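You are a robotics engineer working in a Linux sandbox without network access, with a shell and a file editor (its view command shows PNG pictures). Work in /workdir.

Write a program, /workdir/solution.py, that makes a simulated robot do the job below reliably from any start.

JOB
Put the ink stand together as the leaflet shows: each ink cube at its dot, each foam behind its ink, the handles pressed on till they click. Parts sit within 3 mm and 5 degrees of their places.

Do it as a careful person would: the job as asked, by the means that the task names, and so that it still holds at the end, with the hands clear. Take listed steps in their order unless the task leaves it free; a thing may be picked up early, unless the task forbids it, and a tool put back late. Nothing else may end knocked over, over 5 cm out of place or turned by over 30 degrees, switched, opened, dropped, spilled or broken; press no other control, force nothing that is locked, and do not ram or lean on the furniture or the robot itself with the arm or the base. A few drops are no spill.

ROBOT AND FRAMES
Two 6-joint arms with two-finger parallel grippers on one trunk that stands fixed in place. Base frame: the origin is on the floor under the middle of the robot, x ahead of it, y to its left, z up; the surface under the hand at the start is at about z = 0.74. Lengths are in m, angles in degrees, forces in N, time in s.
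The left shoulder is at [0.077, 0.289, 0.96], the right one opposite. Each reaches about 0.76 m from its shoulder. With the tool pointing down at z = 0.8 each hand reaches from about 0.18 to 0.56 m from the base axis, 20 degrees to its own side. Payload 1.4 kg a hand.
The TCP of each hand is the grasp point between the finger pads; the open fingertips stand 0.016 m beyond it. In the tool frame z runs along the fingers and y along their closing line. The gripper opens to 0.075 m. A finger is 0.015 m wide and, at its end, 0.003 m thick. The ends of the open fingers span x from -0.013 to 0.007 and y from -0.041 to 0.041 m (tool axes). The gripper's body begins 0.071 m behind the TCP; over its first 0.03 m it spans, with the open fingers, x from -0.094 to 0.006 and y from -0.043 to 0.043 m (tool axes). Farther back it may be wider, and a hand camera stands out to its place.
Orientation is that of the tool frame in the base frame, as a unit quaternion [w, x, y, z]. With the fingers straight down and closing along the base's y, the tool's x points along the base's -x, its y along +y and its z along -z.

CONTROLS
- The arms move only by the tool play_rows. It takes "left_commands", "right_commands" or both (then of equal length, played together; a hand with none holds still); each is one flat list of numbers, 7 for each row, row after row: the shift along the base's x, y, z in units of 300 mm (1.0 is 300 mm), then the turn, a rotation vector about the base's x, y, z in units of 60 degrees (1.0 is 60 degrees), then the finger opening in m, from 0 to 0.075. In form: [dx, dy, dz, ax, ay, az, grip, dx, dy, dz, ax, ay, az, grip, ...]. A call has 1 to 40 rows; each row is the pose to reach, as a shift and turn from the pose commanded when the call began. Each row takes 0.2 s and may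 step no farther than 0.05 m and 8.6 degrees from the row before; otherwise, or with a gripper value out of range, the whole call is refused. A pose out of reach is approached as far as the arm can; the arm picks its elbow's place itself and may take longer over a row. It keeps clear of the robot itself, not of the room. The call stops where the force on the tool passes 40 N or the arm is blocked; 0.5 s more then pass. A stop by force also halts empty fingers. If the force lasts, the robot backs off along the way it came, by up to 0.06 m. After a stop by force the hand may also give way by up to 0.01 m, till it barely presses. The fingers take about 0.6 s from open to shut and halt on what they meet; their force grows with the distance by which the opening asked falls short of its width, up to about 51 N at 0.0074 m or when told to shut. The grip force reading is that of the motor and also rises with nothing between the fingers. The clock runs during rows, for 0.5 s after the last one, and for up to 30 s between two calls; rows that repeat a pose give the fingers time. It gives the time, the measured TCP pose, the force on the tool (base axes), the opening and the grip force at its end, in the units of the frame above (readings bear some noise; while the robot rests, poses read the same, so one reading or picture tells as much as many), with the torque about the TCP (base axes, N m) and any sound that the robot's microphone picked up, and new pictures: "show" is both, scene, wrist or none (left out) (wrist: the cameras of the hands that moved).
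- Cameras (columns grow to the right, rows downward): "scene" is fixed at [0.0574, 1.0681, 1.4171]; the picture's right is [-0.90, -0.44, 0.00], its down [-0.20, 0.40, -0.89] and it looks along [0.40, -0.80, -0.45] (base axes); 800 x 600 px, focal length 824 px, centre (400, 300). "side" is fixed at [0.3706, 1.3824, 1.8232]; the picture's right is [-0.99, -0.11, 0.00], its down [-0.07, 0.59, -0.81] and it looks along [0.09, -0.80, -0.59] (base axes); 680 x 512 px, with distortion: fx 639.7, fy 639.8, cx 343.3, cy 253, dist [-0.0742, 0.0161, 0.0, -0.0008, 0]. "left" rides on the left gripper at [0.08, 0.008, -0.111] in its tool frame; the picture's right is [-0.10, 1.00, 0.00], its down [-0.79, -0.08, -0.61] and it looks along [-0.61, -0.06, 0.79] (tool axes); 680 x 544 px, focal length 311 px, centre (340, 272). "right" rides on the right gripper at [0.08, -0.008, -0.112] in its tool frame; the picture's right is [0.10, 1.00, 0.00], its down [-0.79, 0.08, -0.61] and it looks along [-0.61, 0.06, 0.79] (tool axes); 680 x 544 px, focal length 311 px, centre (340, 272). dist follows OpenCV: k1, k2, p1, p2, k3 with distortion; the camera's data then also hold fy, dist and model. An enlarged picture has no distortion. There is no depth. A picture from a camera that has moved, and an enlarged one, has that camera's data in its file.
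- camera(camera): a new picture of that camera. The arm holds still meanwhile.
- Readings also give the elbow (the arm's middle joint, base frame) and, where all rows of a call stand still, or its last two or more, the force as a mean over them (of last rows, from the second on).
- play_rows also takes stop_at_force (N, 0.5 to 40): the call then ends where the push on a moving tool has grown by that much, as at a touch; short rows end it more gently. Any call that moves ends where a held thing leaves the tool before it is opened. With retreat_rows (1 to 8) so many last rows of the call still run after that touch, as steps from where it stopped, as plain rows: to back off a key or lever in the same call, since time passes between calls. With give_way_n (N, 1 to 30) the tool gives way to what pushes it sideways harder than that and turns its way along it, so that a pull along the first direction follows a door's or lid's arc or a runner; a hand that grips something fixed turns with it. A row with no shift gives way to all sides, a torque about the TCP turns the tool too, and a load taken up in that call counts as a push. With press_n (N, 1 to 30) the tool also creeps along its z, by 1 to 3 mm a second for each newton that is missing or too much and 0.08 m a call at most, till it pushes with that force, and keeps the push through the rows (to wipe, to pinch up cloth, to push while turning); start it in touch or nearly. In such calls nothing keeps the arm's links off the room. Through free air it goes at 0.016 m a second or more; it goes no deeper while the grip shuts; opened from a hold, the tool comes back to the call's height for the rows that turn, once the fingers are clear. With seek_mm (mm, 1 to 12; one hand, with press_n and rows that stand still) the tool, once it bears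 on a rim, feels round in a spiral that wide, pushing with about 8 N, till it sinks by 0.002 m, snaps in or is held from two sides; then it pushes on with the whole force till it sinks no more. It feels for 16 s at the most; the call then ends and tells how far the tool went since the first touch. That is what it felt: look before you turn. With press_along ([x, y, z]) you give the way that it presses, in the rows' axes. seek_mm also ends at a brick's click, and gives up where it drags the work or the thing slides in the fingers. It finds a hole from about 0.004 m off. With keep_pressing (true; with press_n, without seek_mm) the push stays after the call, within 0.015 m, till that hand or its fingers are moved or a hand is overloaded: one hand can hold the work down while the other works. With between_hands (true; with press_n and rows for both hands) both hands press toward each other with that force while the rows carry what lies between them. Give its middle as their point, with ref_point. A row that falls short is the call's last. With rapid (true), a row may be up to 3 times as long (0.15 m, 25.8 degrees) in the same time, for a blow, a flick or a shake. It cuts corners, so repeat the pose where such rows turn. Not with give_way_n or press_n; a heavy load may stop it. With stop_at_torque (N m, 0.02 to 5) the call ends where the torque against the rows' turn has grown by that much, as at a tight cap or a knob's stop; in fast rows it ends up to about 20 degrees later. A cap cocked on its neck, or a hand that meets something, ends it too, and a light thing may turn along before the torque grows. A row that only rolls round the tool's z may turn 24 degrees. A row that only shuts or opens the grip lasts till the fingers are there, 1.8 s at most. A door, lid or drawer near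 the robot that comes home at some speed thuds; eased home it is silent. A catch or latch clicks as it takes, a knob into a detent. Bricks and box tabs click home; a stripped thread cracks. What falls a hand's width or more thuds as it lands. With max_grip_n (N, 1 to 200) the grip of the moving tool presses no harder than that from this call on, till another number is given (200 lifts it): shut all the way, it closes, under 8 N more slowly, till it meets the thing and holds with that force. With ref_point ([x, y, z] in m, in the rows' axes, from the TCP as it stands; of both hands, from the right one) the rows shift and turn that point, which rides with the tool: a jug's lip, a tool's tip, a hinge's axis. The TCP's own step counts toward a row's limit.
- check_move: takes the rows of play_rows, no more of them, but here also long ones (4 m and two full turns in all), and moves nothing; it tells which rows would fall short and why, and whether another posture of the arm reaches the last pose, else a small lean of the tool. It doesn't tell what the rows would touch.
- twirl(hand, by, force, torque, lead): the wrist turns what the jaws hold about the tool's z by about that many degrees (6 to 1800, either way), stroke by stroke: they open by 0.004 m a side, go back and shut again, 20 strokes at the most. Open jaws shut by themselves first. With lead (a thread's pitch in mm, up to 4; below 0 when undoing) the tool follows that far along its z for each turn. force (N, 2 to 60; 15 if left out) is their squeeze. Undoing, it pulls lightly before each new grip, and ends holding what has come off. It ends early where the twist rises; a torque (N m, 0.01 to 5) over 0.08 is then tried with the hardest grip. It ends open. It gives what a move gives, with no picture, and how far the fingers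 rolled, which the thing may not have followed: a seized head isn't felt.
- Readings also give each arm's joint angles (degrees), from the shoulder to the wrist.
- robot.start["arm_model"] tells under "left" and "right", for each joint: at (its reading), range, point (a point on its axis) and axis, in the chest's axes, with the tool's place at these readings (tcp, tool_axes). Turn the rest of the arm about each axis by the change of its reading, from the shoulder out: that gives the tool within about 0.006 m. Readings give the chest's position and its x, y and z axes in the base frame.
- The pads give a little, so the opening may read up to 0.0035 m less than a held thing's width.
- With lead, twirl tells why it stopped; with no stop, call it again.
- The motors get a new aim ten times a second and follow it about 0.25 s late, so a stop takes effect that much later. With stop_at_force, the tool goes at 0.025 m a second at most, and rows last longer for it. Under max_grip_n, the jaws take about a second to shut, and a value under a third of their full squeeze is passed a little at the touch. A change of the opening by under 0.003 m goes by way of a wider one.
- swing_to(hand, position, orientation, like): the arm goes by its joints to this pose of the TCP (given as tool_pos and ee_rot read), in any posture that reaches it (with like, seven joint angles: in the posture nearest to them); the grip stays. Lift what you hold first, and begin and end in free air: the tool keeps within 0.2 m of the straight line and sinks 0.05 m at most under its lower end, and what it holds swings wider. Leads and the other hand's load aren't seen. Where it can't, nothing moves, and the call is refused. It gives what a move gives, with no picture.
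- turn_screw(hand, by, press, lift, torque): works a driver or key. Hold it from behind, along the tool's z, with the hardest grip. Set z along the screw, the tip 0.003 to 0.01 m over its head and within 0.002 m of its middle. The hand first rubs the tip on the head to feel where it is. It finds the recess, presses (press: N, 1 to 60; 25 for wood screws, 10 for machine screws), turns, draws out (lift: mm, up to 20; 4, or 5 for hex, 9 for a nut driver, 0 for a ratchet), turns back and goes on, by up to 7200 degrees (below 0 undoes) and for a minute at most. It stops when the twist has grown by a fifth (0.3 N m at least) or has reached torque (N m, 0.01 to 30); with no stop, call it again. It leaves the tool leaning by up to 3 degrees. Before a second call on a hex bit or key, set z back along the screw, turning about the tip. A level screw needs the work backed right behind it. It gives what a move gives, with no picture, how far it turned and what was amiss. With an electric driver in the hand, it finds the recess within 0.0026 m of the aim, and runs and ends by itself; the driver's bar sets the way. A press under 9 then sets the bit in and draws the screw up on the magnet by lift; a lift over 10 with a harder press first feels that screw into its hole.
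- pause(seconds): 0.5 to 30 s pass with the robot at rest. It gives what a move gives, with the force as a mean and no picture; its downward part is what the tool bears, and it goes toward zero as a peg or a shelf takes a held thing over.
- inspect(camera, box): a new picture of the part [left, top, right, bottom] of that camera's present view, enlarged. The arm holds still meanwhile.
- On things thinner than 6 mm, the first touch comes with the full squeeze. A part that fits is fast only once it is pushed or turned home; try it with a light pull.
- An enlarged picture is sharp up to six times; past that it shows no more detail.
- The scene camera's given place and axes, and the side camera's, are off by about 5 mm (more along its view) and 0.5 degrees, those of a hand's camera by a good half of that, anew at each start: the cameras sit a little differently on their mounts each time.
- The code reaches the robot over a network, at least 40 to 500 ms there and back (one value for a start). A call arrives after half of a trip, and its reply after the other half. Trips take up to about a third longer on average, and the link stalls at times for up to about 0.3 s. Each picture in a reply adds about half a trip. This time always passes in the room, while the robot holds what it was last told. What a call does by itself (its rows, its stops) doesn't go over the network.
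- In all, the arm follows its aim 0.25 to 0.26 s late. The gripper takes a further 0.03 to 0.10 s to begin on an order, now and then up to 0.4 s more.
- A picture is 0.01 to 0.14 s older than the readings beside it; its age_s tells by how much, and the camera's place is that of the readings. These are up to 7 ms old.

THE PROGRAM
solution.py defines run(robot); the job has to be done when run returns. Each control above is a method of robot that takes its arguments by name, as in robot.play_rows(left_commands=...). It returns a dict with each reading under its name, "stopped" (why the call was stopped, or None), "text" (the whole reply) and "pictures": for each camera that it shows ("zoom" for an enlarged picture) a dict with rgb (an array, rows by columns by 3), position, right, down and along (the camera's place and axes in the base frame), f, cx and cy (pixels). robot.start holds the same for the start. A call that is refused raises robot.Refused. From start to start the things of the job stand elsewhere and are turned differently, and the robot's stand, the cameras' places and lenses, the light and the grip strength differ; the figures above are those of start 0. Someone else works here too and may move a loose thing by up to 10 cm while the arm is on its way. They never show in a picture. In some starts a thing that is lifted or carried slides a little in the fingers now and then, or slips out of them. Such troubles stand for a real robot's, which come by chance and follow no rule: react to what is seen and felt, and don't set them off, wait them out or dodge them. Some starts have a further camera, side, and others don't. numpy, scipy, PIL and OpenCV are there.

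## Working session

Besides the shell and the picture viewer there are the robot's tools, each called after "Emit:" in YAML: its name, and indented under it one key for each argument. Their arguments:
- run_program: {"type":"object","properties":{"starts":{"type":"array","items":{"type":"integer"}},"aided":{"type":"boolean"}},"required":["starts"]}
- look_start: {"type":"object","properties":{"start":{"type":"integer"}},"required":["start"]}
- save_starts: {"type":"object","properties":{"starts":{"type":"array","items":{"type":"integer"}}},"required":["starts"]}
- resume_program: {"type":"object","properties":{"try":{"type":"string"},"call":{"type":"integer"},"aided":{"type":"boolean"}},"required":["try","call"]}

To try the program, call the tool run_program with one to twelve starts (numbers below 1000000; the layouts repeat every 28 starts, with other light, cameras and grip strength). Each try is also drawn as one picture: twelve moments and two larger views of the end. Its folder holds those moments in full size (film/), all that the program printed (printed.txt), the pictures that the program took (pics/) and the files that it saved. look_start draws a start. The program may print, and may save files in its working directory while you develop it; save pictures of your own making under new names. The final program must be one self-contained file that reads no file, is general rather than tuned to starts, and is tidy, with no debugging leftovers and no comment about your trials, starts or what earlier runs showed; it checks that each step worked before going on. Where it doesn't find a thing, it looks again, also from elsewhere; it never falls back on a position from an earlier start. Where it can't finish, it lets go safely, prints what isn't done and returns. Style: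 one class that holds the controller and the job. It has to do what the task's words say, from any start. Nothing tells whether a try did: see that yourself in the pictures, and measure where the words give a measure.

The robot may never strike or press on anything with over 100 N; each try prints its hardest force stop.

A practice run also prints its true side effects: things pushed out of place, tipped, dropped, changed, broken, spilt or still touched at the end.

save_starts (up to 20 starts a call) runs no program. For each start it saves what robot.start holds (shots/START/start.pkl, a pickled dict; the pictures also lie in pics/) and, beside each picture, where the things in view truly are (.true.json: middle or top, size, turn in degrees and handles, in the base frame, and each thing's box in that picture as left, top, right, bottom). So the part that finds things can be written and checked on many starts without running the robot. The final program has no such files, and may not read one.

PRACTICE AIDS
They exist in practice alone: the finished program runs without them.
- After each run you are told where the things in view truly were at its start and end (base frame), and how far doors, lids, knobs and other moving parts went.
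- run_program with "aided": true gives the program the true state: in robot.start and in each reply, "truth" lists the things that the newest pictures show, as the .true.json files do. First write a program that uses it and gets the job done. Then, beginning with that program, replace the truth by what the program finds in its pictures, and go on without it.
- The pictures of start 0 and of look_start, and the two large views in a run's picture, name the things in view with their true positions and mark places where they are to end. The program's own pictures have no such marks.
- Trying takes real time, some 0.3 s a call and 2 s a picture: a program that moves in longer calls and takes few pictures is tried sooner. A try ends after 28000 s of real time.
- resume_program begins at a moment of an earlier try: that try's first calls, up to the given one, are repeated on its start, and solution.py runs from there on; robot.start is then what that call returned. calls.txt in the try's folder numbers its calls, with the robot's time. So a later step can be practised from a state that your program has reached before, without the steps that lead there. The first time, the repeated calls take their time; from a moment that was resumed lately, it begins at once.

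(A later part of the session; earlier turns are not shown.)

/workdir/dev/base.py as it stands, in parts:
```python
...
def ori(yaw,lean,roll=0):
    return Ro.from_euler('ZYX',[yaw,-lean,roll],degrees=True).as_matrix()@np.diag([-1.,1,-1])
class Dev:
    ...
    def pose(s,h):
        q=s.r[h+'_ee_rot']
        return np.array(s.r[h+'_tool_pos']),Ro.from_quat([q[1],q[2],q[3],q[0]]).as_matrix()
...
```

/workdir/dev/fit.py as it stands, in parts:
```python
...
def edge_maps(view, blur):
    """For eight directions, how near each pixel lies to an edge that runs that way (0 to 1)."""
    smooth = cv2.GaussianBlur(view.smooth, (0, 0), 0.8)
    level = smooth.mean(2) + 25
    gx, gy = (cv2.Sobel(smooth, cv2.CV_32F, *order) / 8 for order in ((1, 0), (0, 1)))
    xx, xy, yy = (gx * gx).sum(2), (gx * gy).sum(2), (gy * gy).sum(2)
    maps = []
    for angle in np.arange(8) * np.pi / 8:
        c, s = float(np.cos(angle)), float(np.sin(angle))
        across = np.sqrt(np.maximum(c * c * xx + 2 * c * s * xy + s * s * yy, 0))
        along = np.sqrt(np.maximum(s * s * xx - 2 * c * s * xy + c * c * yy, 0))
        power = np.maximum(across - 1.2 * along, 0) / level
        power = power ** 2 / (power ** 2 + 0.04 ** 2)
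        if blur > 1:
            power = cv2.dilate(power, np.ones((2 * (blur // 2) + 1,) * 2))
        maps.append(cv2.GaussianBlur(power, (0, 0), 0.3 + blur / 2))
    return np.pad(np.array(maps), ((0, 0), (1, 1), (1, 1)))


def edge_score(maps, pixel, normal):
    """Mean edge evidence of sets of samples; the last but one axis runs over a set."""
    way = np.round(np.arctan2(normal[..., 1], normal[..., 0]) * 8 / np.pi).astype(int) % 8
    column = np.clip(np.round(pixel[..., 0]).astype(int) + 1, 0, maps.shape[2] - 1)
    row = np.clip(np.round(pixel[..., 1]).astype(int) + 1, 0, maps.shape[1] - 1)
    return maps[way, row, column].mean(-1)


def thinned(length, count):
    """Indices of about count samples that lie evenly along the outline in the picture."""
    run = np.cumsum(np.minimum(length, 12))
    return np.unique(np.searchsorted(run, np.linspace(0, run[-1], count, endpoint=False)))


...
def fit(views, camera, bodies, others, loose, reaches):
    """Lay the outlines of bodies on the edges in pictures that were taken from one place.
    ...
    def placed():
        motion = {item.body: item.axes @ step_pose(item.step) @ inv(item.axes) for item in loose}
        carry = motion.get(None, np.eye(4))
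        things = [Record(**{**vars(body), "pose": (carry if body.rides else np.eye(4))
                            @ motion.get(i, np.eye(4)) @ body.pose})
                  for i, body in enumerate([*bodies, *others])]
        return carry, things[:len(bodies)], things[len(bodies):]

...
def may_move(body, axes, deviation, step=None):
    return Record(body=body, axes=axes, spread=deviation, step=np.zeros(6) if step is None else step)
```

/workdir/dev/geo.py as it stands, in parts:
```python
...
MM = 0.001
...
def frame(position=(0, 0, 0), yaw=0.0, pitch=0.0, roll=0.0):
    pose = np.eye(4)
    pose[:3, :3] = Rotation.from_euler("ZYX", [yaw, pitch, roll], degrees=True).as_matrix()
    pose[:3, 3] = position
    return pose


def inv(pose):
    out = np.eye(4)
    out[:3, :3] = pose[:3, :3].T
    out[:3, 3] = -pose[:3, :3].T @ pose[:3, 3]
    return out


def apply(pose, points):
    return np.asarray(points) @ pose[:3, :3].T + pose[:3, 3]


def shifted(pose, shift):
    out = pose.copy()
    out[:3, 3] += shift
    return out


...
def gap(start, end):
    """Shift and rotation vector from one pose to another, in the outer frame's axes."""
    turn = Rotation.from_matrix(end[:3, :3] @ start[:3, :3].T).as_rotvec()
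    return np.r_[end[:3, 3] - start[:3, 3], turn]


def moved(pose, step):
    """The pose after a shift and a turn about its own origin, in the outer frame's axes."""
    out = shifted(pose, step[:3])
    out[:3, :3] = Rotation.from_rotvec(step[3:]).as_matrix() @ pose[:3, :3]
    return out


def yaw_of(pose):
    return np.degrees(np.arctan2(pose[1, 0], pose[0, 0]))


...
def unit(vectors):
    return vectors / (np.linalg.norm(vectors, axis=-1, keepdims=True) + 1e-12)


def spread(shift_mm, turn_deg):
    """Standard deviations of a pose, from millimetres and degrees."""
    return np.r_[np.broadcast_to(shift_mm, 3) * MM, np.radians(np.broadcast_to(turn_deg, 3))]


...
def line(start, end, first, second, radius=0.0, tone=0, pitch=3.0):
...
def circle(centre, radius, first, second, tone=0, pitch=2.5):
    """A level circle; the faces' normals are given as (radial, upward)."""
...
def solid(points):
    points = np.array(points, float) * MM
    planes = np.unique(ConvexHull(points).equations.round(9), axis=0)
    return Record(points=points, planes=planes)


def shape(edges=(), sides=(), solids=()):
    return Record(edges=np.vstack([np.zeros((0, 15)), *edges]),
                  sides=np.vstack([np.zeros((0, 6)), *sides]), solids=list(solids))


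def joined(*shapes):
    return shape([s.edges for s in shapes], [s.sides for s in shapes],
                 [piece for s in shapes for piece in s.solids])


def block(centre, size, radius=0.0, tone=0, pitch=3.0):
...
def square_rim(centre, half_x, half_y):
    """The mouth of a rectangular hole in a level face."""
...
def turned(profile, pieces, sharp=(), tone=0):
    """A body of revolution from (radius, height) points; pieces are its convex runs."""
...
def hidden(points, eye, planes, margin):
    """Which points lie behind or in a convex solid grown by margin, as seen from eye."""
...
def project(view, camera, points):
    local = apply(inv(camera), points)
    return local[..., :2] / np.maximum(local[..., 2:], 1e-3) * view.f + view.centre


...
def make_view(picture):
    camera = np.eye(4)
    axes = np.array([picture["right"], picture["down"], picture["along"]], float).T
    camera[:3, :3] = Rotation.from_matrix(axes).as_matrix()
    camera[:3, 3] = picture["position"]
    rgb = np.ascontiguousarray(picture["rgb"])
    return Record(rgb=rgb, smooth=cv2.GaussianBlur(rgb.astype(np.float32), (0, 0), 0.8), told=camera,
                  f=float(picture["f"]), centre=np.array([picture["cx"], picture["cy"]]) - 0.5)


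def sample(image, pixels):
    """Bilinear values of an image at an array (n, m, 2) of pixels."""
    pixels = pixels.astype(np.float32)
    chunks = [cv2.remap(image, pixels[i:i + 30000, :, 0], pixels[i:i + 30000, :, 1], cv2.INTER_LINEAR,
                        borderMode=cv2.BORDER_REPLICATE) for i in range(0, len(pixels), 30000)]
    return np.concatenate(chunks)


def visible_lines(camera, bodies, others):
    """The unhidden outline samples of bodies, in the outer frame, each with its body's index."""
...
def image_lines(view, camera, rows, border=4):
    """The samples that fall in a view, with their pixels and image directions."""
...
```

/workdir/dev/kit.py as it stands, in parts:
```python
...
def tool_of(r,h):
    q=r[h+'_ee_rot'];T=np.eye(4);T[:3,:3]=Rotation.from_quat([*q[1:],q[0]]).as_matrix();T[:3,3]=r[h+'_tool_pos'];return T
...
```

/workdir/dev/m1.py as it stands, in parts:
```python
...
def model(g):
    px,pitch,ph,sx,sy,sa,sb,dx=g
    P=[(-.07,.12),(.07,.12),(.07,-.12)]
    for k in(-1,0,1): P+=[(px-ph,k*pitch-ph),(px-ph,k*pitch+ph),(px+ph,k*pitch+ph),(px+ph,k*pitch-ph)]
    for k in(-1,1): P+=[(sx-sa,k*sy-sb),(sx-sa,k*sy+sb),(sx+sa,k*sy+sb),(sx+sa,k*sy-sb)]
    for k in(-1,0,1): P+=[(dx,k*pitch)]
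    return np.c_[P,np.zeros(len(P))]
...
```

View /workdir/start0/pics/000_scene.png

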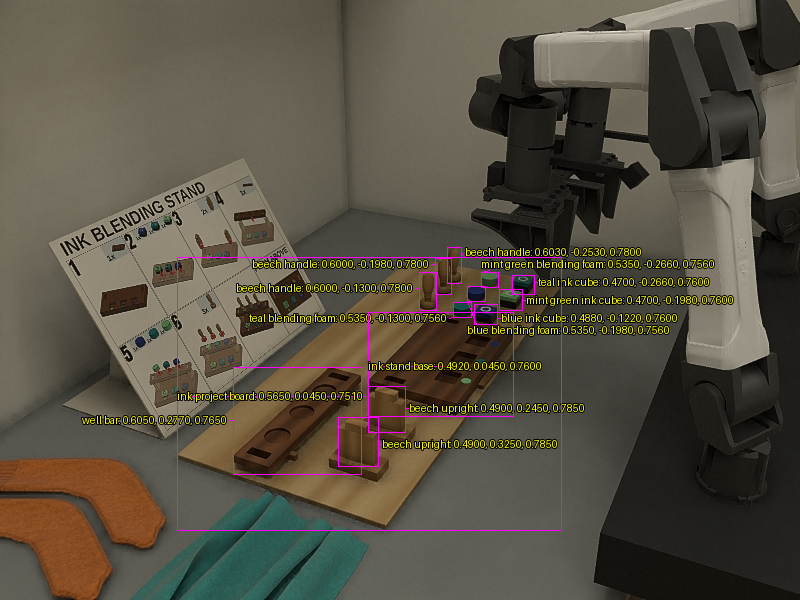

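```bash
cd /workdir; ls runs/006_start2 runs/006_start2/pics | head -30; ls shots/0 shots/0/pics; cat shots/0/pics/*scene.true.json | head -c 2500; python3 -c "
import pickle
s=pickle.load(open('shots/0/start.pkl','rb'))
print(s.keys()); print(s['arm_model']['left']); print(s['text'][:1500] if 'text' in s else '')
"; cat dev/t9.py dev/e3.py
```

```text
runs/006_start2:
D.pkl
calls.txt
film
film.png
pics
printed.txt
solution.py

runs/006_start2/pics:
000_left.json
000_left.png
000_right.json
000_right.png
000_scene.json
000_scene.png
000_side.json
000_side.png
004_right.json
004_right.png
007_right.json
007_right.png
009_right.json
009_right.png
012_right.json
012_right.png
014_right.json
014_right.png
017_right.json
017_right.png
shots/0:
pics
start.pkl

shots/0/pics:
000_left.json
000_left.png
000_left.true.json
000_right.json
000_right.png
000_right.true.json
000_scene.json
000_scene.png
000_scene.true.json
000_side.json
000_side.png
000_side.true.json
{"time_s": 0.0, "things": [{"name": "beech upright", "centre": [0.49, 0.245, 0.785], "size": [0.012, 0.05, 0.069], "yaw": -90.0, "tilt": 0, "foot_top_z": [0.751, 0.82], "box": [368, 386, 405, 432]}, {"name": "beech upright", "centre": [0.49, 0.325, 0.785], "size": [0.012, 0.05, 0.069], "yaw": -90.0, "tilt": 0, "foot_top_z": [0.751, 0.82], "box": [338, 417, 378, 466]}, {"name": "well bar", "centre": [0.605, 0.277, 0.765], "size": [0.24, 0.054, 0.012], "yaw": -90.0, "tilt": 0, "foot_top_z": [0.759, 0.771], "box": [233, 367, 361, 474]}, {"name": "mint green ink cube", "centre": [0.47, -0.198, 0.76], "size": [0.032, 0.032, 0.022], "yaw": -90.0, "tilt": 0, "foot_top_z": [0.749, 0.771], "box": [499, 289, 522, 310]}, {"name": "mint green blending foam", "centre": [0.535, -0.266, 0.756], "size": [0.032, 0.032, 0.015], "yaw": -90.0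, "tilt": 0, "foot_top_z": [0.749, 0.764], "box": [481, 272, 498, 287]}, {"name": "teal ink cube", "centre": [0.47, -0.266, 0.76], "size": [0.032, 0.032, 0.022], "yaw": -90.0, "tilt": 0, "foot_top_z": [0.749, 0.771], "box": [512, 275, 534, 294]}, {"name": "teal blending foam", "centre": [0.535, -0.13, 0.756], "size": [0.032, 0.032, 0.015], "yaw": -90.0, "tilt": 0, "foot_top_z": [0.749, 0.764], "box": [453, 302, 471, 317]}, {"name": "blue ink cube", "centre": [0.488, -0.122, 0.76], "size": [0.032, 0.032, 0.022], "yaw": -89.0, "tilt": 0, "foot_top_z": [0.749, 0.771], "box": [474, 304, 497, 324]}, {"name": "blue blending foam", "centre": [0.535, -0.198, 0.756], "size": [0.032, 0.032, 0.015], "yaw": -90.0, "tilt": 0, "foot_top_z": [0.749, 0.764], "box": [467, 286, 485, 301]}, {"name": "beech handle", "centre": [0.6, -0.13, 0.78], "size": [0.03, 0.03, 0.063], "yaw": -90.0, "tilt": 0, "foot_top_z": [0.749, 0.812], "box": [419, 272, 436, 310]}, {"name": "beech handle", "centre": [0.6, -0.198, 0.78], "size": [0.03, 0.03, 0.063], "yaw": -90.0, "tilt": 0, "foot_top_z": [0.749, 0.812], "box": [435, 258, 451, 294]}, {"name": "beech handle", "centre": [0.603, -0.253, 0.78], "size": [0.03, 0.03, 0.063], "yaw": 138.0, "tilt": 0, "foot_top_z": [0.749, 0.812], "box": [447, 247, 461, 283]}, {"name": "ink stand base", "centre": [0.492, 0.045, 0.76], "size": [0.24, 0.14, 0.022], "yaw": -90.0, "tilt": 0, "foot_top_z": [0.749, 0.771], "box": [368, 312, 513, 416]}, {"name": "ink project board", "centre": [0.565, 0.045, 0.751], "size": [0.72, 0.31, 0.023], "yaw": -90.0, "tilt": 0, "foot_top_z": [0.74, 0.763], "box": [177, 257, 561, 530]}]}dict_keys(['stopped', 'text', 'time_s', 'left_tool_pos', 'left_ee_rot', 'left_wrist_force', 'left_wrist_torque', 'left_opening', 'left_finger_force', 'left_joint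 angles', 'left_elbow', 'right_tool_pos', 'right_ee_rot', 'right_wrist_force', 'right_wrist_torque', 'right_opening', 'right_finger_force', 'right_joint angles', 'right_elbow', 'chest position', 'chest axes', 'pictures', 'arm_model'])
{'at': [32.24, 17.88, 0.0, 80.38, 81.6, 90.2, 32.08], 'range': [[-148.0, 173.0], [-88.0, 118.0], [0.0, 0.0], [2.0, 175.0], [-88.0, 88.0], [2.0, 178.0], [-118.0, 118.0]], 'point': [[0.06, 0.3, -0.0409], [0.0769, 0.2893, 0.0], [0.0769, 0.2893, 0.0], [0.1455, 0.2461, 0.2512], [0.3578, 0.1121, 0.2754], [0.3914, 0.091, 0.2015], [0.3581, 0.1121, 0.1661]], 'axis': [[0.0, 0.0, -1.0], [0.5334, 0.8458, 0.0], [0.0, 0.0, 0.0], [0.5334, 0.8458, 0.0], [0.5334, 0.8458, 0.0], [0.8458, -0.5334, 0.0024], [-0.0039, -0.0016, 1.0]], 'slides': [False, False, False, False, False, False, False], 'tcp': [0.3146, 0.1125, 0.035], 'tool_axes': [[-1.0, 0.0028, -0.0039], [0.0028, 1.0, 0.0016], [0.0039, 0.0016, -1.0]]}
time_s: 0.0
left_tool_pos: [0.3145, 0.1125, 0.9949]
left_ee_rot: [0.002, 0.002, 1.0, 0.001]
left_wrist_force: [-0.9, -0.7, 0.8]
left_wrist_torque: [-0.01, 0.0, 0.01]
left_opening: 0.075
left_finger_force: 0.0
left_joint angles: [32.2, 17.9, 0.0, 80.4, 81.6, 90.2, 32.1]
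left_elbow: [0.145, 0.246, 1.211]
right_tool_pos: [0.3084, -0.1234, 0.9703]
right_ee_rot: [-0.004, -0.002, 1.0, 0.0]
right_wrist_force: [0.3, -0.1, -0.3]
right_wrist_torque: [-0.01, 0.01, -0.02]
right_opening: 0.075
right_finger_force: 0.0
right_joint angles: [31.0, 15.6, 0.0, 89.0, 75.7, 89.8, 30.9]
right_elbow: [0.1382, -0.2528, 1.2138]
chest position: [0.0, -0.0001, 0.9599]
chest axes: [[1.0, 0.0, 0.0], [0.0, 1.0, 0.0], [0.0, 0.0, 1.0]]
from kit import *
import pickle
g,off,C=pickle.load(open('ba.pkl','rb'))
def prof(n,f,ds):
    v=make_view(pickle.load(open(f'../runs/005_start15/{n}_z0.pkl','rb'))['pic'])
    P=np.array([f(d) for d in ds]);val=sample(v.smooth,project(v,C[n],P)).mean((1,2))
    print(n,' '.join(f'{d:.1f}:{x:.0f}' for d,x in zip(ds,val)))
prof('p0',lambda d:[(.492-.0152,.045+y,.771-d*MM) for y in np.linspace(-.008,.008,9)],np.arange(6,13,.5))
prof('q4',lambda d:[(.492-.0152,.105+y,.771-d*MM) for y in np.linspace(-.008,.008,9)],np.arange(6,13,.5))
for n in('q2','q3'):prof(n,lambda d:[(.6052+.0172*np.cos(a),.2775+.0172*np.sin(a),.771-d*MM) for a in np.linspace(-.4,.4,9)],np.arange(2,9,.5))
def run(robot):
    d=Dev(robot); D=[]
    y0=[t for t in robot.start['truth'] if 'base' in t['name']][0]['centre'][1]
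    def go(h,p,yaw,lean,roll=0,snap=True):
        p=np.array(p)
        try: rows,g=d.rows(h,p,ori(yaw,lean,roll),step=1,astep=180,hold=0)
        except Exception as e: print(e)
        if 'every row' not in robot.check_move(**{h+'_commands':rows})['text']:
            print('skip',h,p,yaw,lean);return
        r=d.go(h,p,ori(yaw,lean,roll),quiet=True,hold=2,**(dict(show='wrist') if snap else {}))
        if snap: D.append(dict(pic=r['pictures'][h],cam=h,r={k:v for k,v in r.items() if k not in('pictures','truth')}))
    go('left',[0.3,0.33,0.97],0,0,snap=False)
    for p,yaw,lean in [([0.42,-0.2,0.93],0,5),([0.45,-0.2,0.85],0,0),([0.45,-0.28,0.85],-30,15),([0.46,-0.14,0.84],35,20),([0.46,-0.2,0.83],0,40),([0.55,-0.2,0.87],15,25),([0.58,-0.25,0.87],0,45),
        ([0.45,-0.02,0.85],0,15),([0.45,-0.02,0.83],0,30),([0.45,0.04,0.83],0,30),([0.45,0.04,0.829],0,30),([0.452,0.04,0.829],0,30),([0.452,0.042,0.829],0,30),([0.45,0.04,0.829],0,30),([0.45,0.1,0.83],0,40),([0.52,0.08,0.88],40,45),([0.52,0.0,0.88],30,35),([0.52,-0.06,0.88],0,25),([0.36,0.0,0.83],0,10),([0.40,-0.05,0.86],70,20)]:
        go('right',p,yaw,lean)
    go('right',[0.3,-0.33,0.95],0,0,snap=False)
    for p,yaw,lean,roll in [([0.42,0.25,0.93],0,5,0),([0.47,0.28,0.88],0,0,0),([0.46,0.25,0.87],0,20,0),([0.46,0.25,0.87],0,40,0),([0.52,0.15,0.88],0,20,0),([0.52,0.05,0.87],0,30,0),([0.51,-0.05,0.85],0,40,0),([0.36,0.0,0.83],0,10,0),([0.45,0.1,0.86],-40,10,0),
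        ([0.52,0.08,0.88],-90,25,10),([0.52,0.08,0.86],-90,35,0),([0.55,0.28,0.88],-90,10,12),([0.6,0.28,0.83],-90,15,14),([0.52,0.3,0.90],-90,15,5),([0.48,0.40,0.9],-90,25,0),([0.48,0.39,0.84],-90,35,0),([0.48,0.39,0.93],-60,25,0)]:
        go('left',p,yaw,lean,roll)
    pickle.dump((D,robot.start['truth'],robot.start['arm_model']),open('D.pkl','wb'))
```

```bash
cd /workdir/dev; cat > model.py <<'EOF'
from fit import *


# ---------------------------------------------------------------- the kit, as the leaflet shows it (mm)

TABLE = 0.74
BOARD_TOP = TABLE + 9 * MM
BASE_TOP = BOARD_TOP + 22 * MM
ROW = (-60, 0, 60)
SIDES = (-102, 102)
POCKET_X, POCKET_DEPTH, DOT_X, SLOT_X = -32, 10, -60, 35
TENON, SHOULDER, BAR_HEIGHT, WELL_DEPTH, FOAM_HEIGHT = 12, 57, 12, 4.5, 15

# The base and the board have their origin in the top of the base's middle, the parts in their foot.
SHAPES = {
    "base": joined(
        block((0, 0, -11), (140, 240, 22), tone=1, pitch=5),
        *[square_rim((POCKET_X, y, 0), 16.8, 16.8) for y in ROW],
        *[square_rim((SLOT_X, y, 0), 15.5, 6.5) for y in SIDES],
        shape([circle((DOT_X, y, 0.1), 7.1, (0, 1), (0, 1), pitch=2) for y in ROW])),
    "board": block((73, 0, -26.5), (310, 720, 9), radius=1.5, pitch=12),
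    "stops": joined(
        *[shape(solids=block((x, 0, -17.5), (8.5, 80, 9)).solids) for x in (-76.2, 76.2)],
        *[shape(solids=block((0, y, -17.5), (70, 8.5, 9)).solids) for y in (-126.2, 126.2)]),
    "holder": block((0, 0, 5), (70, 32, 14)),
    "cube": joined(
        block((0, 0, 6.5), (32, 32, 13), 2.0), block((0, 0, 17.5), (32, 32, 9), 2.0),
        shape([circle((0, 0, 22.1), radius, (0, 1), (0, 1), pitch=2) for radius in (5.9, 9.1)])),
    "upright": joined(
        block((0, 0, 34.5), (50, 12, 45), 0.9),
        block((0, 0, 6.5), (30, 12, 13), 0.9), block((0, 0, 62.5), (30, 12, 13), 0.9)),
    "bar": joined(
        block((0, 0, 6), (54, 240, BAR_HEIGHT), tone=1, pitch=4),
        *[square_rim((0, y, BAR_HEIGHT), 15.5, 6.6) for y in SIDES],
        shape([circle((0, y, BAR_HEIGHT), 17.2, (0, 1), (-1, 0), tone=-1) for y in ROW])),
    "foam": turned([(15.85, 0), (15.85, FOAM_HEIGHT)], [(0, 1)], sharp=(0, 1)),
    "handle": turned([(15, 0), (15, 9), (13.5, 11), (5.6, 11.01), (5.6, 16), (7, 19), (6.1, 21.6),
                      (10.2, 37.2), (10.2, 56.3), (7.5, 63)], [(0, 2), (3, 6), (6, 9)]),
}


def finger_shape(side):
    """One finger in the tool's axes, with its inner face at y = 0."""
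    def at(*points):
        return np.array(points, float) * (1, side, 1)

    tip = at(*[(x, y, 16.3) for x in (-4, 6.5) for y in (0, 3)])
    knee = at(*[(x, y, -7) for x in (-24, 6.5) for y in (0, 7.3)])
    root = at(*[(x, y, z) for x, z in ((-60, -48), (6.5, -48), (6.5, -71), (-94, -71)) for y in (0, 24)])
    outer = [at((6.5, 3.53, 13), (6.5, 6.75, -5)), at((6.5, 7.88, -11), (6.5, 19.26, -38))]
    inner = [at((-6.32, 0, 12), (-15.22, 0, 2)), at((-18.11, 0, -2), (-31.39, 0, -24))]
    edges = [line(*ends, X, side * Y, tone=1, pitch=2) for ends in outer]
    edges += [line(*ends, -side * Y, unit(Z - X), tone=1, pitch=2) for ends in inner]
    edges += [line(*at((6.5, 0.7, 16), (6.5, 2.5, 16)), X, Z, tone=1, pitch=0.6)]
    return shape(edges, solids=[solid(np.vstack([tip, knee])), solid(np.vstack([knee, root]))])


FINGERS = {side: finger_shape(side) for side in (-1, 1)}
PALM = shape(solids=block((-44, 0, -130), (104, 100, 146)).solids)
HAND_CAMERA = shape(solids=block((80, 0, -122), (64, 60, 60)).solids)


def body(kind, pose, blind=0.5 * MM, rides=False):
    return Record(kind=kind, shape=SHAPES[kind], pose=pose, blind=blind, rides=rides)


def gripper(tool, opening):
    """The two fingers and the palm."""
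    fingers = [Record(shape=FINGERS[side], pose=tool @ frame(side * opening / 2 * Y), blind=2.0 * MM, rides=True)
               for side in (-1, 1)]
    return [*fingers, Record(shape=PALM, pose=tool, blind=2.0 * MM, rides=True)]


def placed_solids(bodies):
    """The convex solids of bodies in the outer frame: corners, planes and a bounding box each."""
    out = []
    for item in bodies:
        for piece in item.shape.solids:
            points, normals = apply(item.pose, piece.points), piece.planes[:, :3] @ item.pose[:3, :3].T
            out.append(Record(points=points, normals=normals, low=points.min(0), high=points.max(0),
                              levels=piece.planes[:, 3] - normals @ item.pose[:3, 3]))
    return out


def clearance(firsts, seconds, enough=0.03):
    """A lower bound of the distance between two sets of placed solids, up to enough."""
    least = enough
    if not seconds:
        return least
    low, high = np.array([b.low for b in seconds]), np.array([b.high for b in seconds])
    for a in firsts:
        boxes = np.maximum(low - a.high, a.low - high).max(1)
        for index in np.flatnonzero(boxes < least):
            b = seconds[index]
            least = min(least, max(boxes[index], (b.points @ a.normals.T + a.levels).min(0).max(),
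                                   (a.points @ b.normals.T + b.levels).min(0).max()))
    return least


# ---------------------------------------------------------------- arms

def arm_geometry(model, chest):
    """Lengths, joint zeros and ranges of an arm, from the robot's own model of it."""
    used = [0, 1, 3, 4, 5, 6]
    point, axis = np.array(model["point"])[used] + chest, unit(np.array(model["axis"])[used])
    tool = frame(np.array(model["tcp"]) + chest)
    tool[:3, :3] = Rotation.from_matrix(np.array(model["tool_axes"]).T).as_matrix()
    wrist = point[5] + axis[5] * np.dot(point[4] - point[5], axis[5])
    upper, fore, link = np.linalg.norm(np.diff([*point[1:4], wrist], axis=0), axis=1)
    arm = Record(foot=np.r_[point[0, :2], point[1, 2]], offset=np.linalg.norm((point[1] - point[0])[:2]),
                 upper=upper, fore=fore, link=link, wrist=apply(inv(tool), wrist), zero=np.zeros(6),
                 limits=np.array(model["range"], float)[used])
    arm.zero = np.array(model["at"])[used] - posture(arm, tool).joints
    arm.limits[2, 0] = arm.zero[2] + LEAST_BEND
    return arm


LEAST_BEND = 24.0


def posture(arm, tool):
    """Joint angles for a tool pose, their least distance from a limit, and the Jacobian."""
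    wrist, along = apply(tool, arm.wrist), tool[:3, 2]
    out = unit((wrist - arm.foot) * (1, 1, 0))
    side = np.array([-out[1], out[0], 0])
    link = unit(along - np.dot(along, side) * side)
    shoulder, knuckle = arm.foot + arm.offset * out, wrist - arm.link * link
    span = knuckle - shoulder
    cosine = (span @ span - arm.upper ** 2 - arm.fore ** 2) / (2 * arm.upper * arm.fore)
    bend = np.arccos(np.clip(cosine, -1, 1))
    rise = np.arctan2(span @ out, span[2]) - np.arctan2(arm.fore * np.sin(bend),
                                                        arm.upper + arm.fore * np.cos(bend))
    elbow = shoulder + arm.upper * (np.sin(rise) * out + np.cos(rise) * Z)
    hinge = link[0] * out[0] * Z + link[1] * out[1] * Z - link[2] * out
    angles = [-np.arctan2(out[1], out[0]), rise, bend, np.arctan2(link @ out, link[2]) % (2 * np.pi) - rise - bend,
              np.arcsin(np.clip(along @ side, -1, 1)), np.arctan2(-tool[:3, 1] @ hinge, -tool[:3, 0] @ hinge)]
    joints = np.degrees(angles) + arm.zero
    margin = np.minimum(joints - arm.limits[:, 0], arm.limits[:, 1] - joints).min() - 100 * max(cosine - 1, 0)
    axes = np.array([-Z, side, side, side, hinge, -along])
    levers = tool[:3, 3] - np.array([arm.foot, shoulder, elbow, knuckle, wrist, wrist])
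    return Record(joints=joints, margin=margin, side=side, jacobian=np.c_[np.cross(axes, levers), axes].T)


def error_terms(arm, tool):
    """How each likely cause of error puts the tool off its reading, by one standard deviation.

    The causes are the joints' zeros, their sag, the seat of the hand and the seat of the arm.
    """
    jacobian = posture(arm, tool).jacobian
    hand = np.kron(np.eye(2), tool[:3, :3])
    seat = np.eye(6)
    seat[:3, 3:] = np.cross(np.eye(3), tool[:3, 3] - arm.foot).T
    return np.hstack([jacobian * np.radians(2), jacobian * jacobian[2] * np.radians(2),
                      hand * spread(6, 2.5), seat * spread(9, 1.2)])


def pointing(position, yaw=0.0, lean=0.0):
    """A tool pose with the fingers down, leaning by so many degrees toward the yaw's direction."""
    return frame(position, yaw, 180 - lean)
EOF
cat > t10.py <<'EOF'
from model import *
from kit import tool_of
import pickle,time
D,truth,AM=pickle.load(open('../runs/006_start2/D.pkl','rb'))
A={h:arm_geometry(AM[h],np.array([0,0,.96])) for h in('left','right')}
print(A['left'])
for d in D[::3]:
    h=d['cam'];T=tool_of(d['r'],h);p=posture(A[h],T);q=np.delete(d['r'][h+'_joint angles'],2)
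    print(h,q,(p.joints-q).round(1),round(p.margin,1))
T2=moved(T,p.jacobian@np.radians([.1,.2,.3,.4,.5,.6]));print(posture(A[h],T2).joints-p.joints)
t=time.time()
for i in range(1000):posture(A[h],T)
print(time.time()-t)
print(pointing((0,0,0),30,20).round(3)); from base import ori; print(ori(30,20).round(3))
EOF
python3 t10.py
```

```text
namespace(foot=array([0.06, 0.3 , 0.96]), offset=np.float64(0.020056171120131572), upper=np.float64(0.26402283992109477), fore=np.float64(0.2522233533993234), link=np.float64(0.07404597400380596), wrist=array([-4.39886581e-02,  2.74360122e-05, -1.66327295e-01]), zero=array([-7.26279794e-03,  2.26600683e-02,  1.37433723e+01, -1.37546540e+01,
        9.00003151e+01, -3.74614823e-03]), limits=array([[-148.        ,  173.        ],
       [ -88.        ,  118.        ],
       [  37.74337228,  175.        ],
       [ -88.        ,   88.        ],
       [   2.        ,  178.        ],
       [-118.        ,  118.        ]]))
right [14.6 27.9 80.2 67.1 91.2 14.9] [33.1 -0.1  0.  -0.  -2.2 32.2] 20.9
right [ 21.3  32.1  95.3  33.   85.6 -12.6] [19.7  0.1 -0.  -0.1  9.2 87.3] 43.3
right [ 6.7 31.9 99.   4.9 94.5  4.5] [48.9 -0.  -0.1  0.1 -8.6 53.1] 60.4
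right [ 44.6  47.1  73.4  37.  110.4  40.3] [-26.9  -0.    0.    0.  -40.5 -18.7] 35.7
right [ 44.6  48.1  72.2  37.3 110.4  40.4] [-26.9  -0.1   0.   -0.1 -40.4 -18.7] 34.5
right [39.7 47.  70.1 18.1 90.1  0. ] [-17.1   0.    0.1   0.    0.1  62. ] 32.4
right [43.7 39.8 84.5 48.6 97.1 43.2] [-25.1   0.1  -0.1   0.  -14.  -24.4] 39.4
left [ 2.7 43.5 66.8 69.4 90.   2.6] [-0.1  0.  -0.  -0.   0.  -0.1] 18.6
left [18.6 41.2 70.7 49.  96.2 17.6] [ 0.   0.   0.1 -0.1 -0.  -0. ] 33.1
left [43.5 39.8 84.8 48.4 97.1 42.9] [ 0.  -0.1  0.   0.   0.   0.1] 39.6
left [ 19.3  49.4  62.5  55.1  57.3 -66.7] [-0.1  0.1 -0.1  0.1 -0.1 -0.1] 24.7
left [  0.1  40.   67.6  67.5  75.2 -88.6] [-0.1 -0.1  0.  -0.1 -0.   0. ] 20.6
left [-16.   32.7  73.6  67.9  65.6 -74.6] [-0.   0.2 -0.2  0.2  0.  -0. ] 19.9
[0.09843982 0.20649097 0.29994842 0.39569795 0.49455543 0.60150877]
0.10235595703125
[[-0.814 -0.5    0.296  0.   ]
 [-0.47   0.866  0.171  0.   ]
 [-0.342  0.    -0.94   0.   ]
 [ 0.     0.     0.     1.   ]]
[[-0.814 -0.5    0.296]
 [-0.47   0.866  0.171]
 [-0.342  0.    -0.94 ]]
```

```bash
cd /workdir/dev; python3 - <<'EOF'
s=open('model.py').read()
s=s.replace("""                 upper=upper, fore=fore, link=link, wrist=apply(inv(tool), wrist), zero=np.zeros(6),
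                 limits=np.array(model["range"], float)[used])
    arm.zero =""","""                 upper=upper, fore=fore, link=link, wrist=apply(inv(tool), wrist), zero=np.zeros(6),
                 sign=np.ones(6), limits=np.array(model["range"], float)[used])
    arm.sign = np.sign(np.sum(posture(arm, tool).jacobian[3:].T * axis, 1))
    arm.zero =""")
s=s.replace("joints = np.degrees(angles) + arm.zero","joints = np.degrees(angles) * arm.sign + arm.zero")
s=s.replace("axes = np.array([-Z, side, side, side, hinge, -along])","axes = np.array([-Z, side, side, side, hinge, -along]) * arm.sign[:, None]")
s=s.replace("hinge = link[0] * out[0] * Z + link[1] * out[1] * Z - link[2] * out","hinge = np.dot(link, out) * Z - link[2] * out")
open('model.py','w').write(s)
EOF
python3 t10.py | head -22; cd ..; python3 dev/mont.py pics/m.png 2 0.75 shots/0/pics/000_side.png shots/5/pics/000_scene.png shots/13/pics/000_scene.png shots/9/pics/000_scene.png; cat dev/mont.py
```

```text
namespace(foot=array([0.06, 0.3 , 0.96]), offset=np.float64(0.020056171120131572), upper=np.float64(0.26402283992109477), fore=np.float64(0.2522233533993234), link=np.float64(0.07404597400380596), wrist=array([-4.39886581e-02,  2.74360122e-05, -1.66327295e-01]), zero=array([-7.26279794e-03,  2.26600683e-02,  1.37433723e+01, -1.37546540e+01,
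        9.00003151e+01, -3.74614823e-03]), sign=array([1., 1., 1., 1., 1., 1.]), limits=array([[-148.        ,  173.        ],
       [ -88.        ,  118.        ],
       [  37.74337228,  175.        ],
       [ -88.        ,   88.        ],
       [   2.        ,  178.        ],
       [-118.        ,  118.        ]]))
right [14.6 27.9 80.2 67.1 91.2 14.9] [ 0.  -0.1  0.  -0.   0.1  0. ] 20.9
right [ 21.3  32.1  95.3  33.   85.6 -12.6] [ 0.   0.1 -0.  -0.1 -0.  -0. ] 55.1
right [ 6.7 31.9 99.   4.9 94.5  4.5] [ 0.  -0.  -0.1  0.1 -0.1 -0.1] 61.2
right [ 44.6  47.1  73.4  37.  110.4  40.3] [ 0.  -0.   0.   0.   0.1  0.1] 35.7
right [ 44.6  48.1  72.2  37.3 110.4  40.4] [-0.  -0.1  0.  -0.1 -0.  -0. ] 34.5
right [39.7 47.  70.1 18.1 90.1  0. ] [ 0.   0.   0.1  0.   0.  -0. ] 32.4
right [43.7 39.8 84.5 48.6 97.1 43.2] [ 0.   0.1 -0.1  0.   0.1  0.1] 39.4
left [ 2.7 43.5 66.8 69.4 90.   2.6] [-0.1  0.  -0.  -0.   0.  -0.1] 18.6
left [18.6 41.2 70.7 49.  96.2 17.6] [ 0.   0.   0.1 -0.1 -0.  -0. ] 33.1
left [43.5 39.8 84.8 48.4 97.1 42.9] [ 0.  -0.1  0.   0.   0.   0.1] 39.6
left [ 19.3  49.4  62.5  55.1  57.3 -66.7] [-0.1  0.1 -0.1  0.1 -0.1 -0.1] 24.7
left [  0.1  40.   67.6  67.5  75.2 -88.6] [-0.1 -0.1  0.  -0.1 -0.   0. ] 20.6
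left [-16.   32.7  73.6  67.9  65.6 -74.6] [-0.   0.2 -0.2  0.2  0.  -0. ] 19.9
[0.09843982 0.20649097 0.29994842 0.39569795 0.49455543 0.60150877]
0.08535027503967285
import sys,cv2,numpy as np
out,cols,scale=sys.argv[1],int(sys.argv[2]),float(sys.argv[3])
ims=[cv2.imread(f) for f in sys.argv[4:]]
h,w=int(ims[0].shape[0]*scale),int(ims[0].shape[1]*scale)
rows=(len(ims)+cols-1)//cols
W=np.zeros((rows*h,cols*w,3),np.uint8)
for i,(m,f) in enumerate(zip(ims,sys.argv[4:])):
    m=cv2.resize(m,(w,h),interpolation=cv2.INTER_AREA)
    cv2.putText(m,f.split('/')[-1][:-4],(4,14),0,0.5,(0,255,255),1)
    W[i//cols*h:(i//cols+1)*h,i%cols*w:(i%cols+1)*w]=m
cv2.imwrite(out,W)
```

View /workdir/pics/m.png

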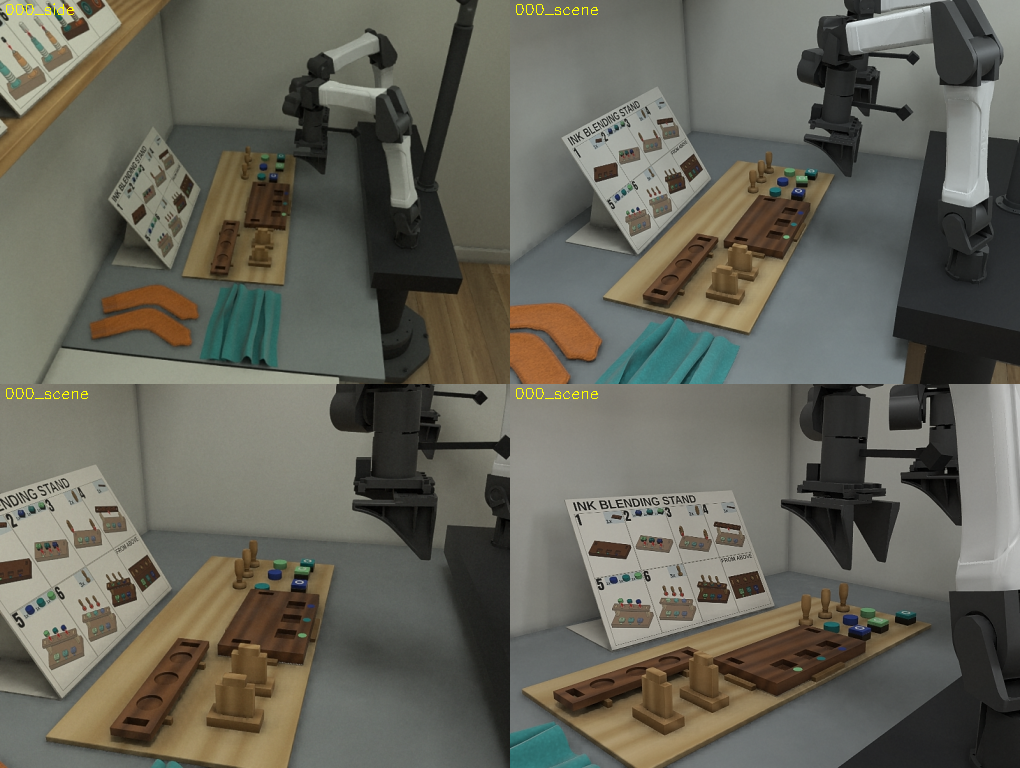

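```bash
cd /workdir/dev; python3 - <<'EOF'
s=open('model.py').read()
s=s.replace("HAND_CAMERA = shape(solids=block((80, 0, -122), (64, 60, 60)).solids)","HAND_CAMERA = shape(solids=block((58, 0, -120), (100, 50, 44)).solids)")
open('model.py','w').write(s)
s=open('geo.py').read()
s=s.replace("""told=camera,
                  f=float(picture["f"]), centre=np.array([picture["cx"], picture["cy"]]) - 0.5)""","""told=camera,
                  f=float(picture["f"]), centre=np.array([picture["cx"], picture["cy"]]) - 0.5, maps={})""")
open('geo.py','w').write(s)
s=open('fit.py').read()
s=s.replace('''(0 to 1)."""
    smooth =''','''(0 to 1)."""
    if blur in view.maps:
        return view.maps[blur]
    smooth =''')
s=s.replace("""    return np.pad(np.array(maps), ((0, 0), (1, 1), (1, 1)))""","""    view.maps[blur] = np.pad(np.array(maps), ((0, 0), (1, 1), (1, 1)))
    return view.maps[blur]""")
s+='''

def at_pose(item, pose):
    return Record(**{**vars(item), "pose": pose})


def rate_shifts(view, camera, item, others, shifts, blur, count=70):
    """The edge evidence for a body after each of some short shifts."""
    rows, _, normal, length = image_lines(view, camera, visible_lines(camera, [item], others))
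    if length.sum() < 60:
        return np.zeros(len(shifts))
    pick = thinned(length, count)
    local = apply(inv(camera), rows[pick, :3]).astype(np.float32)
    local = local + (shifts @ camera[:3, :3]).astype(np.float32)[:, None]
    pixel = local[..., :2] / np.maximum(local[..., 2:], 1e-3) * np.float32(view.f) + view.centre.astype(np.float32)
    return edge_score(edge_maps(view, blur), pixel, normal[pick])


def grid(first, second, reach, pitch):
    """Shifts that cover a square, spanned by two directions."""
    steps = np.arange(-reach, reach + pitch / 2, pitch)
    return np.array([a * first + b * second for a in steps for b in steps])


def likely_poses(view, camera, item, others, seeds, shifts, blur, count, samples=70):
    """The best few distinct poses of a body among the shifts of some seed poses."""
    rated = []
    for seed in seeds:
        score = rate_shifts(view, camera, at_pose(item, seed), others, shifts, blur, samples)
        rated.append((score.max(), shifted(seed, shifts[score.argmax()])))
    best = []
    for score, pose in sorted(rated, key=lambda entry: -entry[0]):
        steps = [gap(pose, other) for other in best]
        if score > 0.2 and all(np.linalg.norm(s[:3]) > 6 * MM or np.linalg.norm(s[3:]) > 0.35 for s in steps):
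            best.append(pose)
        if len(best) == count:
            break
    return best


def fit_body(views, camera, item, others, deviation, reaches=(5, 3, 2)):
    """Lay one body on the edges in pictures whose camera is known."""
    axes = frame(item.pose[:3, 3])
    result = fit(views, camera, [item], others, [may_move(0, axes, deviation)], reaches)
    return Record(pose=result.poses[0], support=result.support[0], seen=result.seen[0])


def colour_at(view, camera, points, others):
    """The median colour at those of some points that are in view; None if too few are."""
    pixel = project(view, camera, points)
    keep = np.all((pixel > 1) & (pixel < np.array(view.rgb.shape[1::-1]) - 2), 1)
    for item in others:
        back = inv(item.pose)
        for piece in item.shape.solids:
            keep &= ~hidden(apply(back, points), apply(back, camera[:3, 3]), piece.planes, item.blind)
    if keep.mean() < 0.5:
        return None
    return np.median(sample(view.smooth, pixel[None, keep])[0], axis=0)


def hue_of(colour):
    red, green, blue = colour
    return np.degrees(np.arctan2(np.sqrt(3) * (green - blue), 2 * red - green - blue)) % 360


def is_inky(colour):
    """Whether a colour lies between green and blue, unlike the wood and the table."""
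    return colour is not None and (colour[1:].max() - colour[0]) / (colour.max() + 10) > 0.17
'''
s=s.replace("""        things = [Record(**{**vars(body), "pose": (carry if body.rides else np.eye(4))
                            @ motion.get(i, np.eye(4)) @ body.pose})
                  for i, body in enumerate([*bodies, *others])]""","""        things = [at_pose(body, (carry if body.rides else np.eye(4)) @ motion.get(i, np.eye(4)) @ body.pose)
                  for i, body in enumerate([*bodies, *others])]""")
open('fit.py','w').write(s)
EOF
cat > t11.py <<'EOF'
from model import *
import pickle,time,json
def find_base(view):
    kit=Record(shape=joined(SHAPES['base'],SHAPES['board']),pose=None,blind=0,rides=False)
    seeds=[frame((x,y,BASE_TOP),yaw) for x in(0.42,0.58) for y in(-.24,-.08,.08,.24) for yaw in range(-36,37,4)]
    out=[]
    for p in likely_poses(view,view.told,kit,[],seeds,grid(X,Y,.08,.006),5,4,160):
        f=fit_body([view],view.told,at_pose(kit,p),[],spread((20,20,5),(.7,.7,4)),(8,5,3,2));out.append((f.support,f.pose))
    return sorted(out,key=lambda e:-e[0])
for s in range(28):
    st=pickle.load(open(f'../shots/{s}/start.pkl','rb'));v=make_view(st['pictures']['scene'])
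    tr=[t for t in json.load(open(f'../shots/{s}/pics/000_scene.true.json'))['things'] if 'base' in t['name']][0]['centre']
    t=time.time();o=find_base(v)
    print(s,f'{time.time()-t:.1f}s',[round(x[0],2) for x in o],((o[0][1][:3,3]-[*tr[:2],.771])*1000).round(0),round(yaw_of(o[0][1]),1))
EOF
python3 t11.py
```

```text
0 1.2s [np.float64(0.9), np.float64(0.9), np.float64(0.9), np.float64(0.9)] [ -0. -13.  -8.] -0.3
1 1.3s [np.float64(0.83), np.float64(0.71), np.float64(0.56), np.float64(0.39)] [ 11. -12.   1.] 0.1
2 1.3s [np.float64(0.82), np.float64(0.82), np.float64(0.82), np.float64(0.62)] [  8. -23.  -5.] -0.5
3 1.3s [np.float64(0.85), np.float64(0.85), np.float64(0.54), np.float64(0.38)] [ 6. -6.  4.] -0.3
4 1.3s [np.float64(0.85), np.float64(0.83), np.float64(0.83), np.float64(0.5)] [-5. -6. -5.] -0.3
5 1.2s [np.float64(0.91), np.float64(0.91), np.float64(0.91), np.float64(0.91)] [  5. -18.  -7.] -0.3
6 1.2s [np.float64(0.89), np.float64(0.85), np.float64(0.85), np.float64(0.85)] [ 2. -6. -7.] -0.2
7 1.5s [np.float64(0.91), np.float64(0.91), np.float64(0.86), np.float64(0.39)] [ 1. -6. -0.] -0.1
8 1.2s [np.float64(0.83), np.float64(0.78), np.float64(0.77), np.float64(0.73)] [ 19. -21.  -3.] 0.4
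9 1.2s [np.float64(0.89), np.float64(0.89), np.float64(0.57), np.float64(0.46)] [ 10. -15.  -1.] -0.2
10 1.1s [np.float64(0.79), np.float64(0.79), np.float64(0.59), np.float64(0.51)] [  3. -21.   1.] -0.5
11 1.3s [np.float64(0.88), np.float64(0.87), np.float64(0.87), np.float64(0.82)] [ 6. -0. -1.] -0.4
12 1.4s [np.float64(0.84), np.float64(0.84), np.float64(0.62), np.float64(0.41)] [ 11. -20.  -3.] -0.7
13 1.2s [np.float64(0.92), np.float64(0.86), np.float64(0.86), np.float64(0.44)] [-11.   8.   3.] -0.5
14 1.1s [np.float64(0.85), np.float64(0.85), np.float64(0.85), np.float64(0.85)] [  8.   3. -12.] 0.4
15 1.4s [np.float64(0.86), np.float64(0.85), np.float64(0.78), np.float64(0.53)] [ 1.  7. -1.] 0.1
16 1.2s [np.float64(0.9), np.float64(0.9), np.float64(0.75), np.float64(0.41)] [-3.  6. -3.] 0.1
17 1.4s [np.float64(0.9), np.float64(0.86), np.float64(0.85), np.float64(0.5)] [-14.  -6.  -6.] -0.4
18 1.8s [np.float64(0.86), np.float64(0.86), np.float64(0.85), np.float64(0.84)] [ 11. -29. -13.] -0.6
19 1.2s [np.float64(0.86), np.float64(0.86), np.float64(0.85), np.float64(0.78)] [ 1. -7. -5.] -0.2
20 1.1s [np.float64(0.87), np.float64(0.87), np.float64(0.87), np.float64(0.7)] [ 12. -11.   2.] 0.1
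21 1.2s [np.float64(0.93), np.float64(0.9), np.float64(0.9), np.float64(0.76)] [  4.   4. -10.] 0.0
22 1.3s [np.float64(0.89), np.float64(0.89), np.float64(0.85), np.float64(0.59)] [ 1. -1. -3.] -0.1
23 1.2s [np.float64(0.85), np.float64(0.78), np.float64(0.76), np.float64(0.7)] [3. 5. 6.] 0.2
24 1.2s [np.float64(0.85), np.float64(0.85), np.float64(0.85), np.float64(0.55)] [ -3. -10.  -6.] -0.3
25 1.4s [np.float64(0.81), np.float64(0.8), np.float64(0.8), np.float64(0.8)] [-1. -1. -0.] -0.0
26 1.2s [np.float64(0.8), np.float64(0.8), np.float64(0.73), np.float64(0.57)] [ 12. -11.   2.] -0.6
27 1.2s [np.float64(0.83), np.float64(0.83), np.float64(0.83), np.float64(0.83)] [ -3. -16.  -7.] -0.5
```

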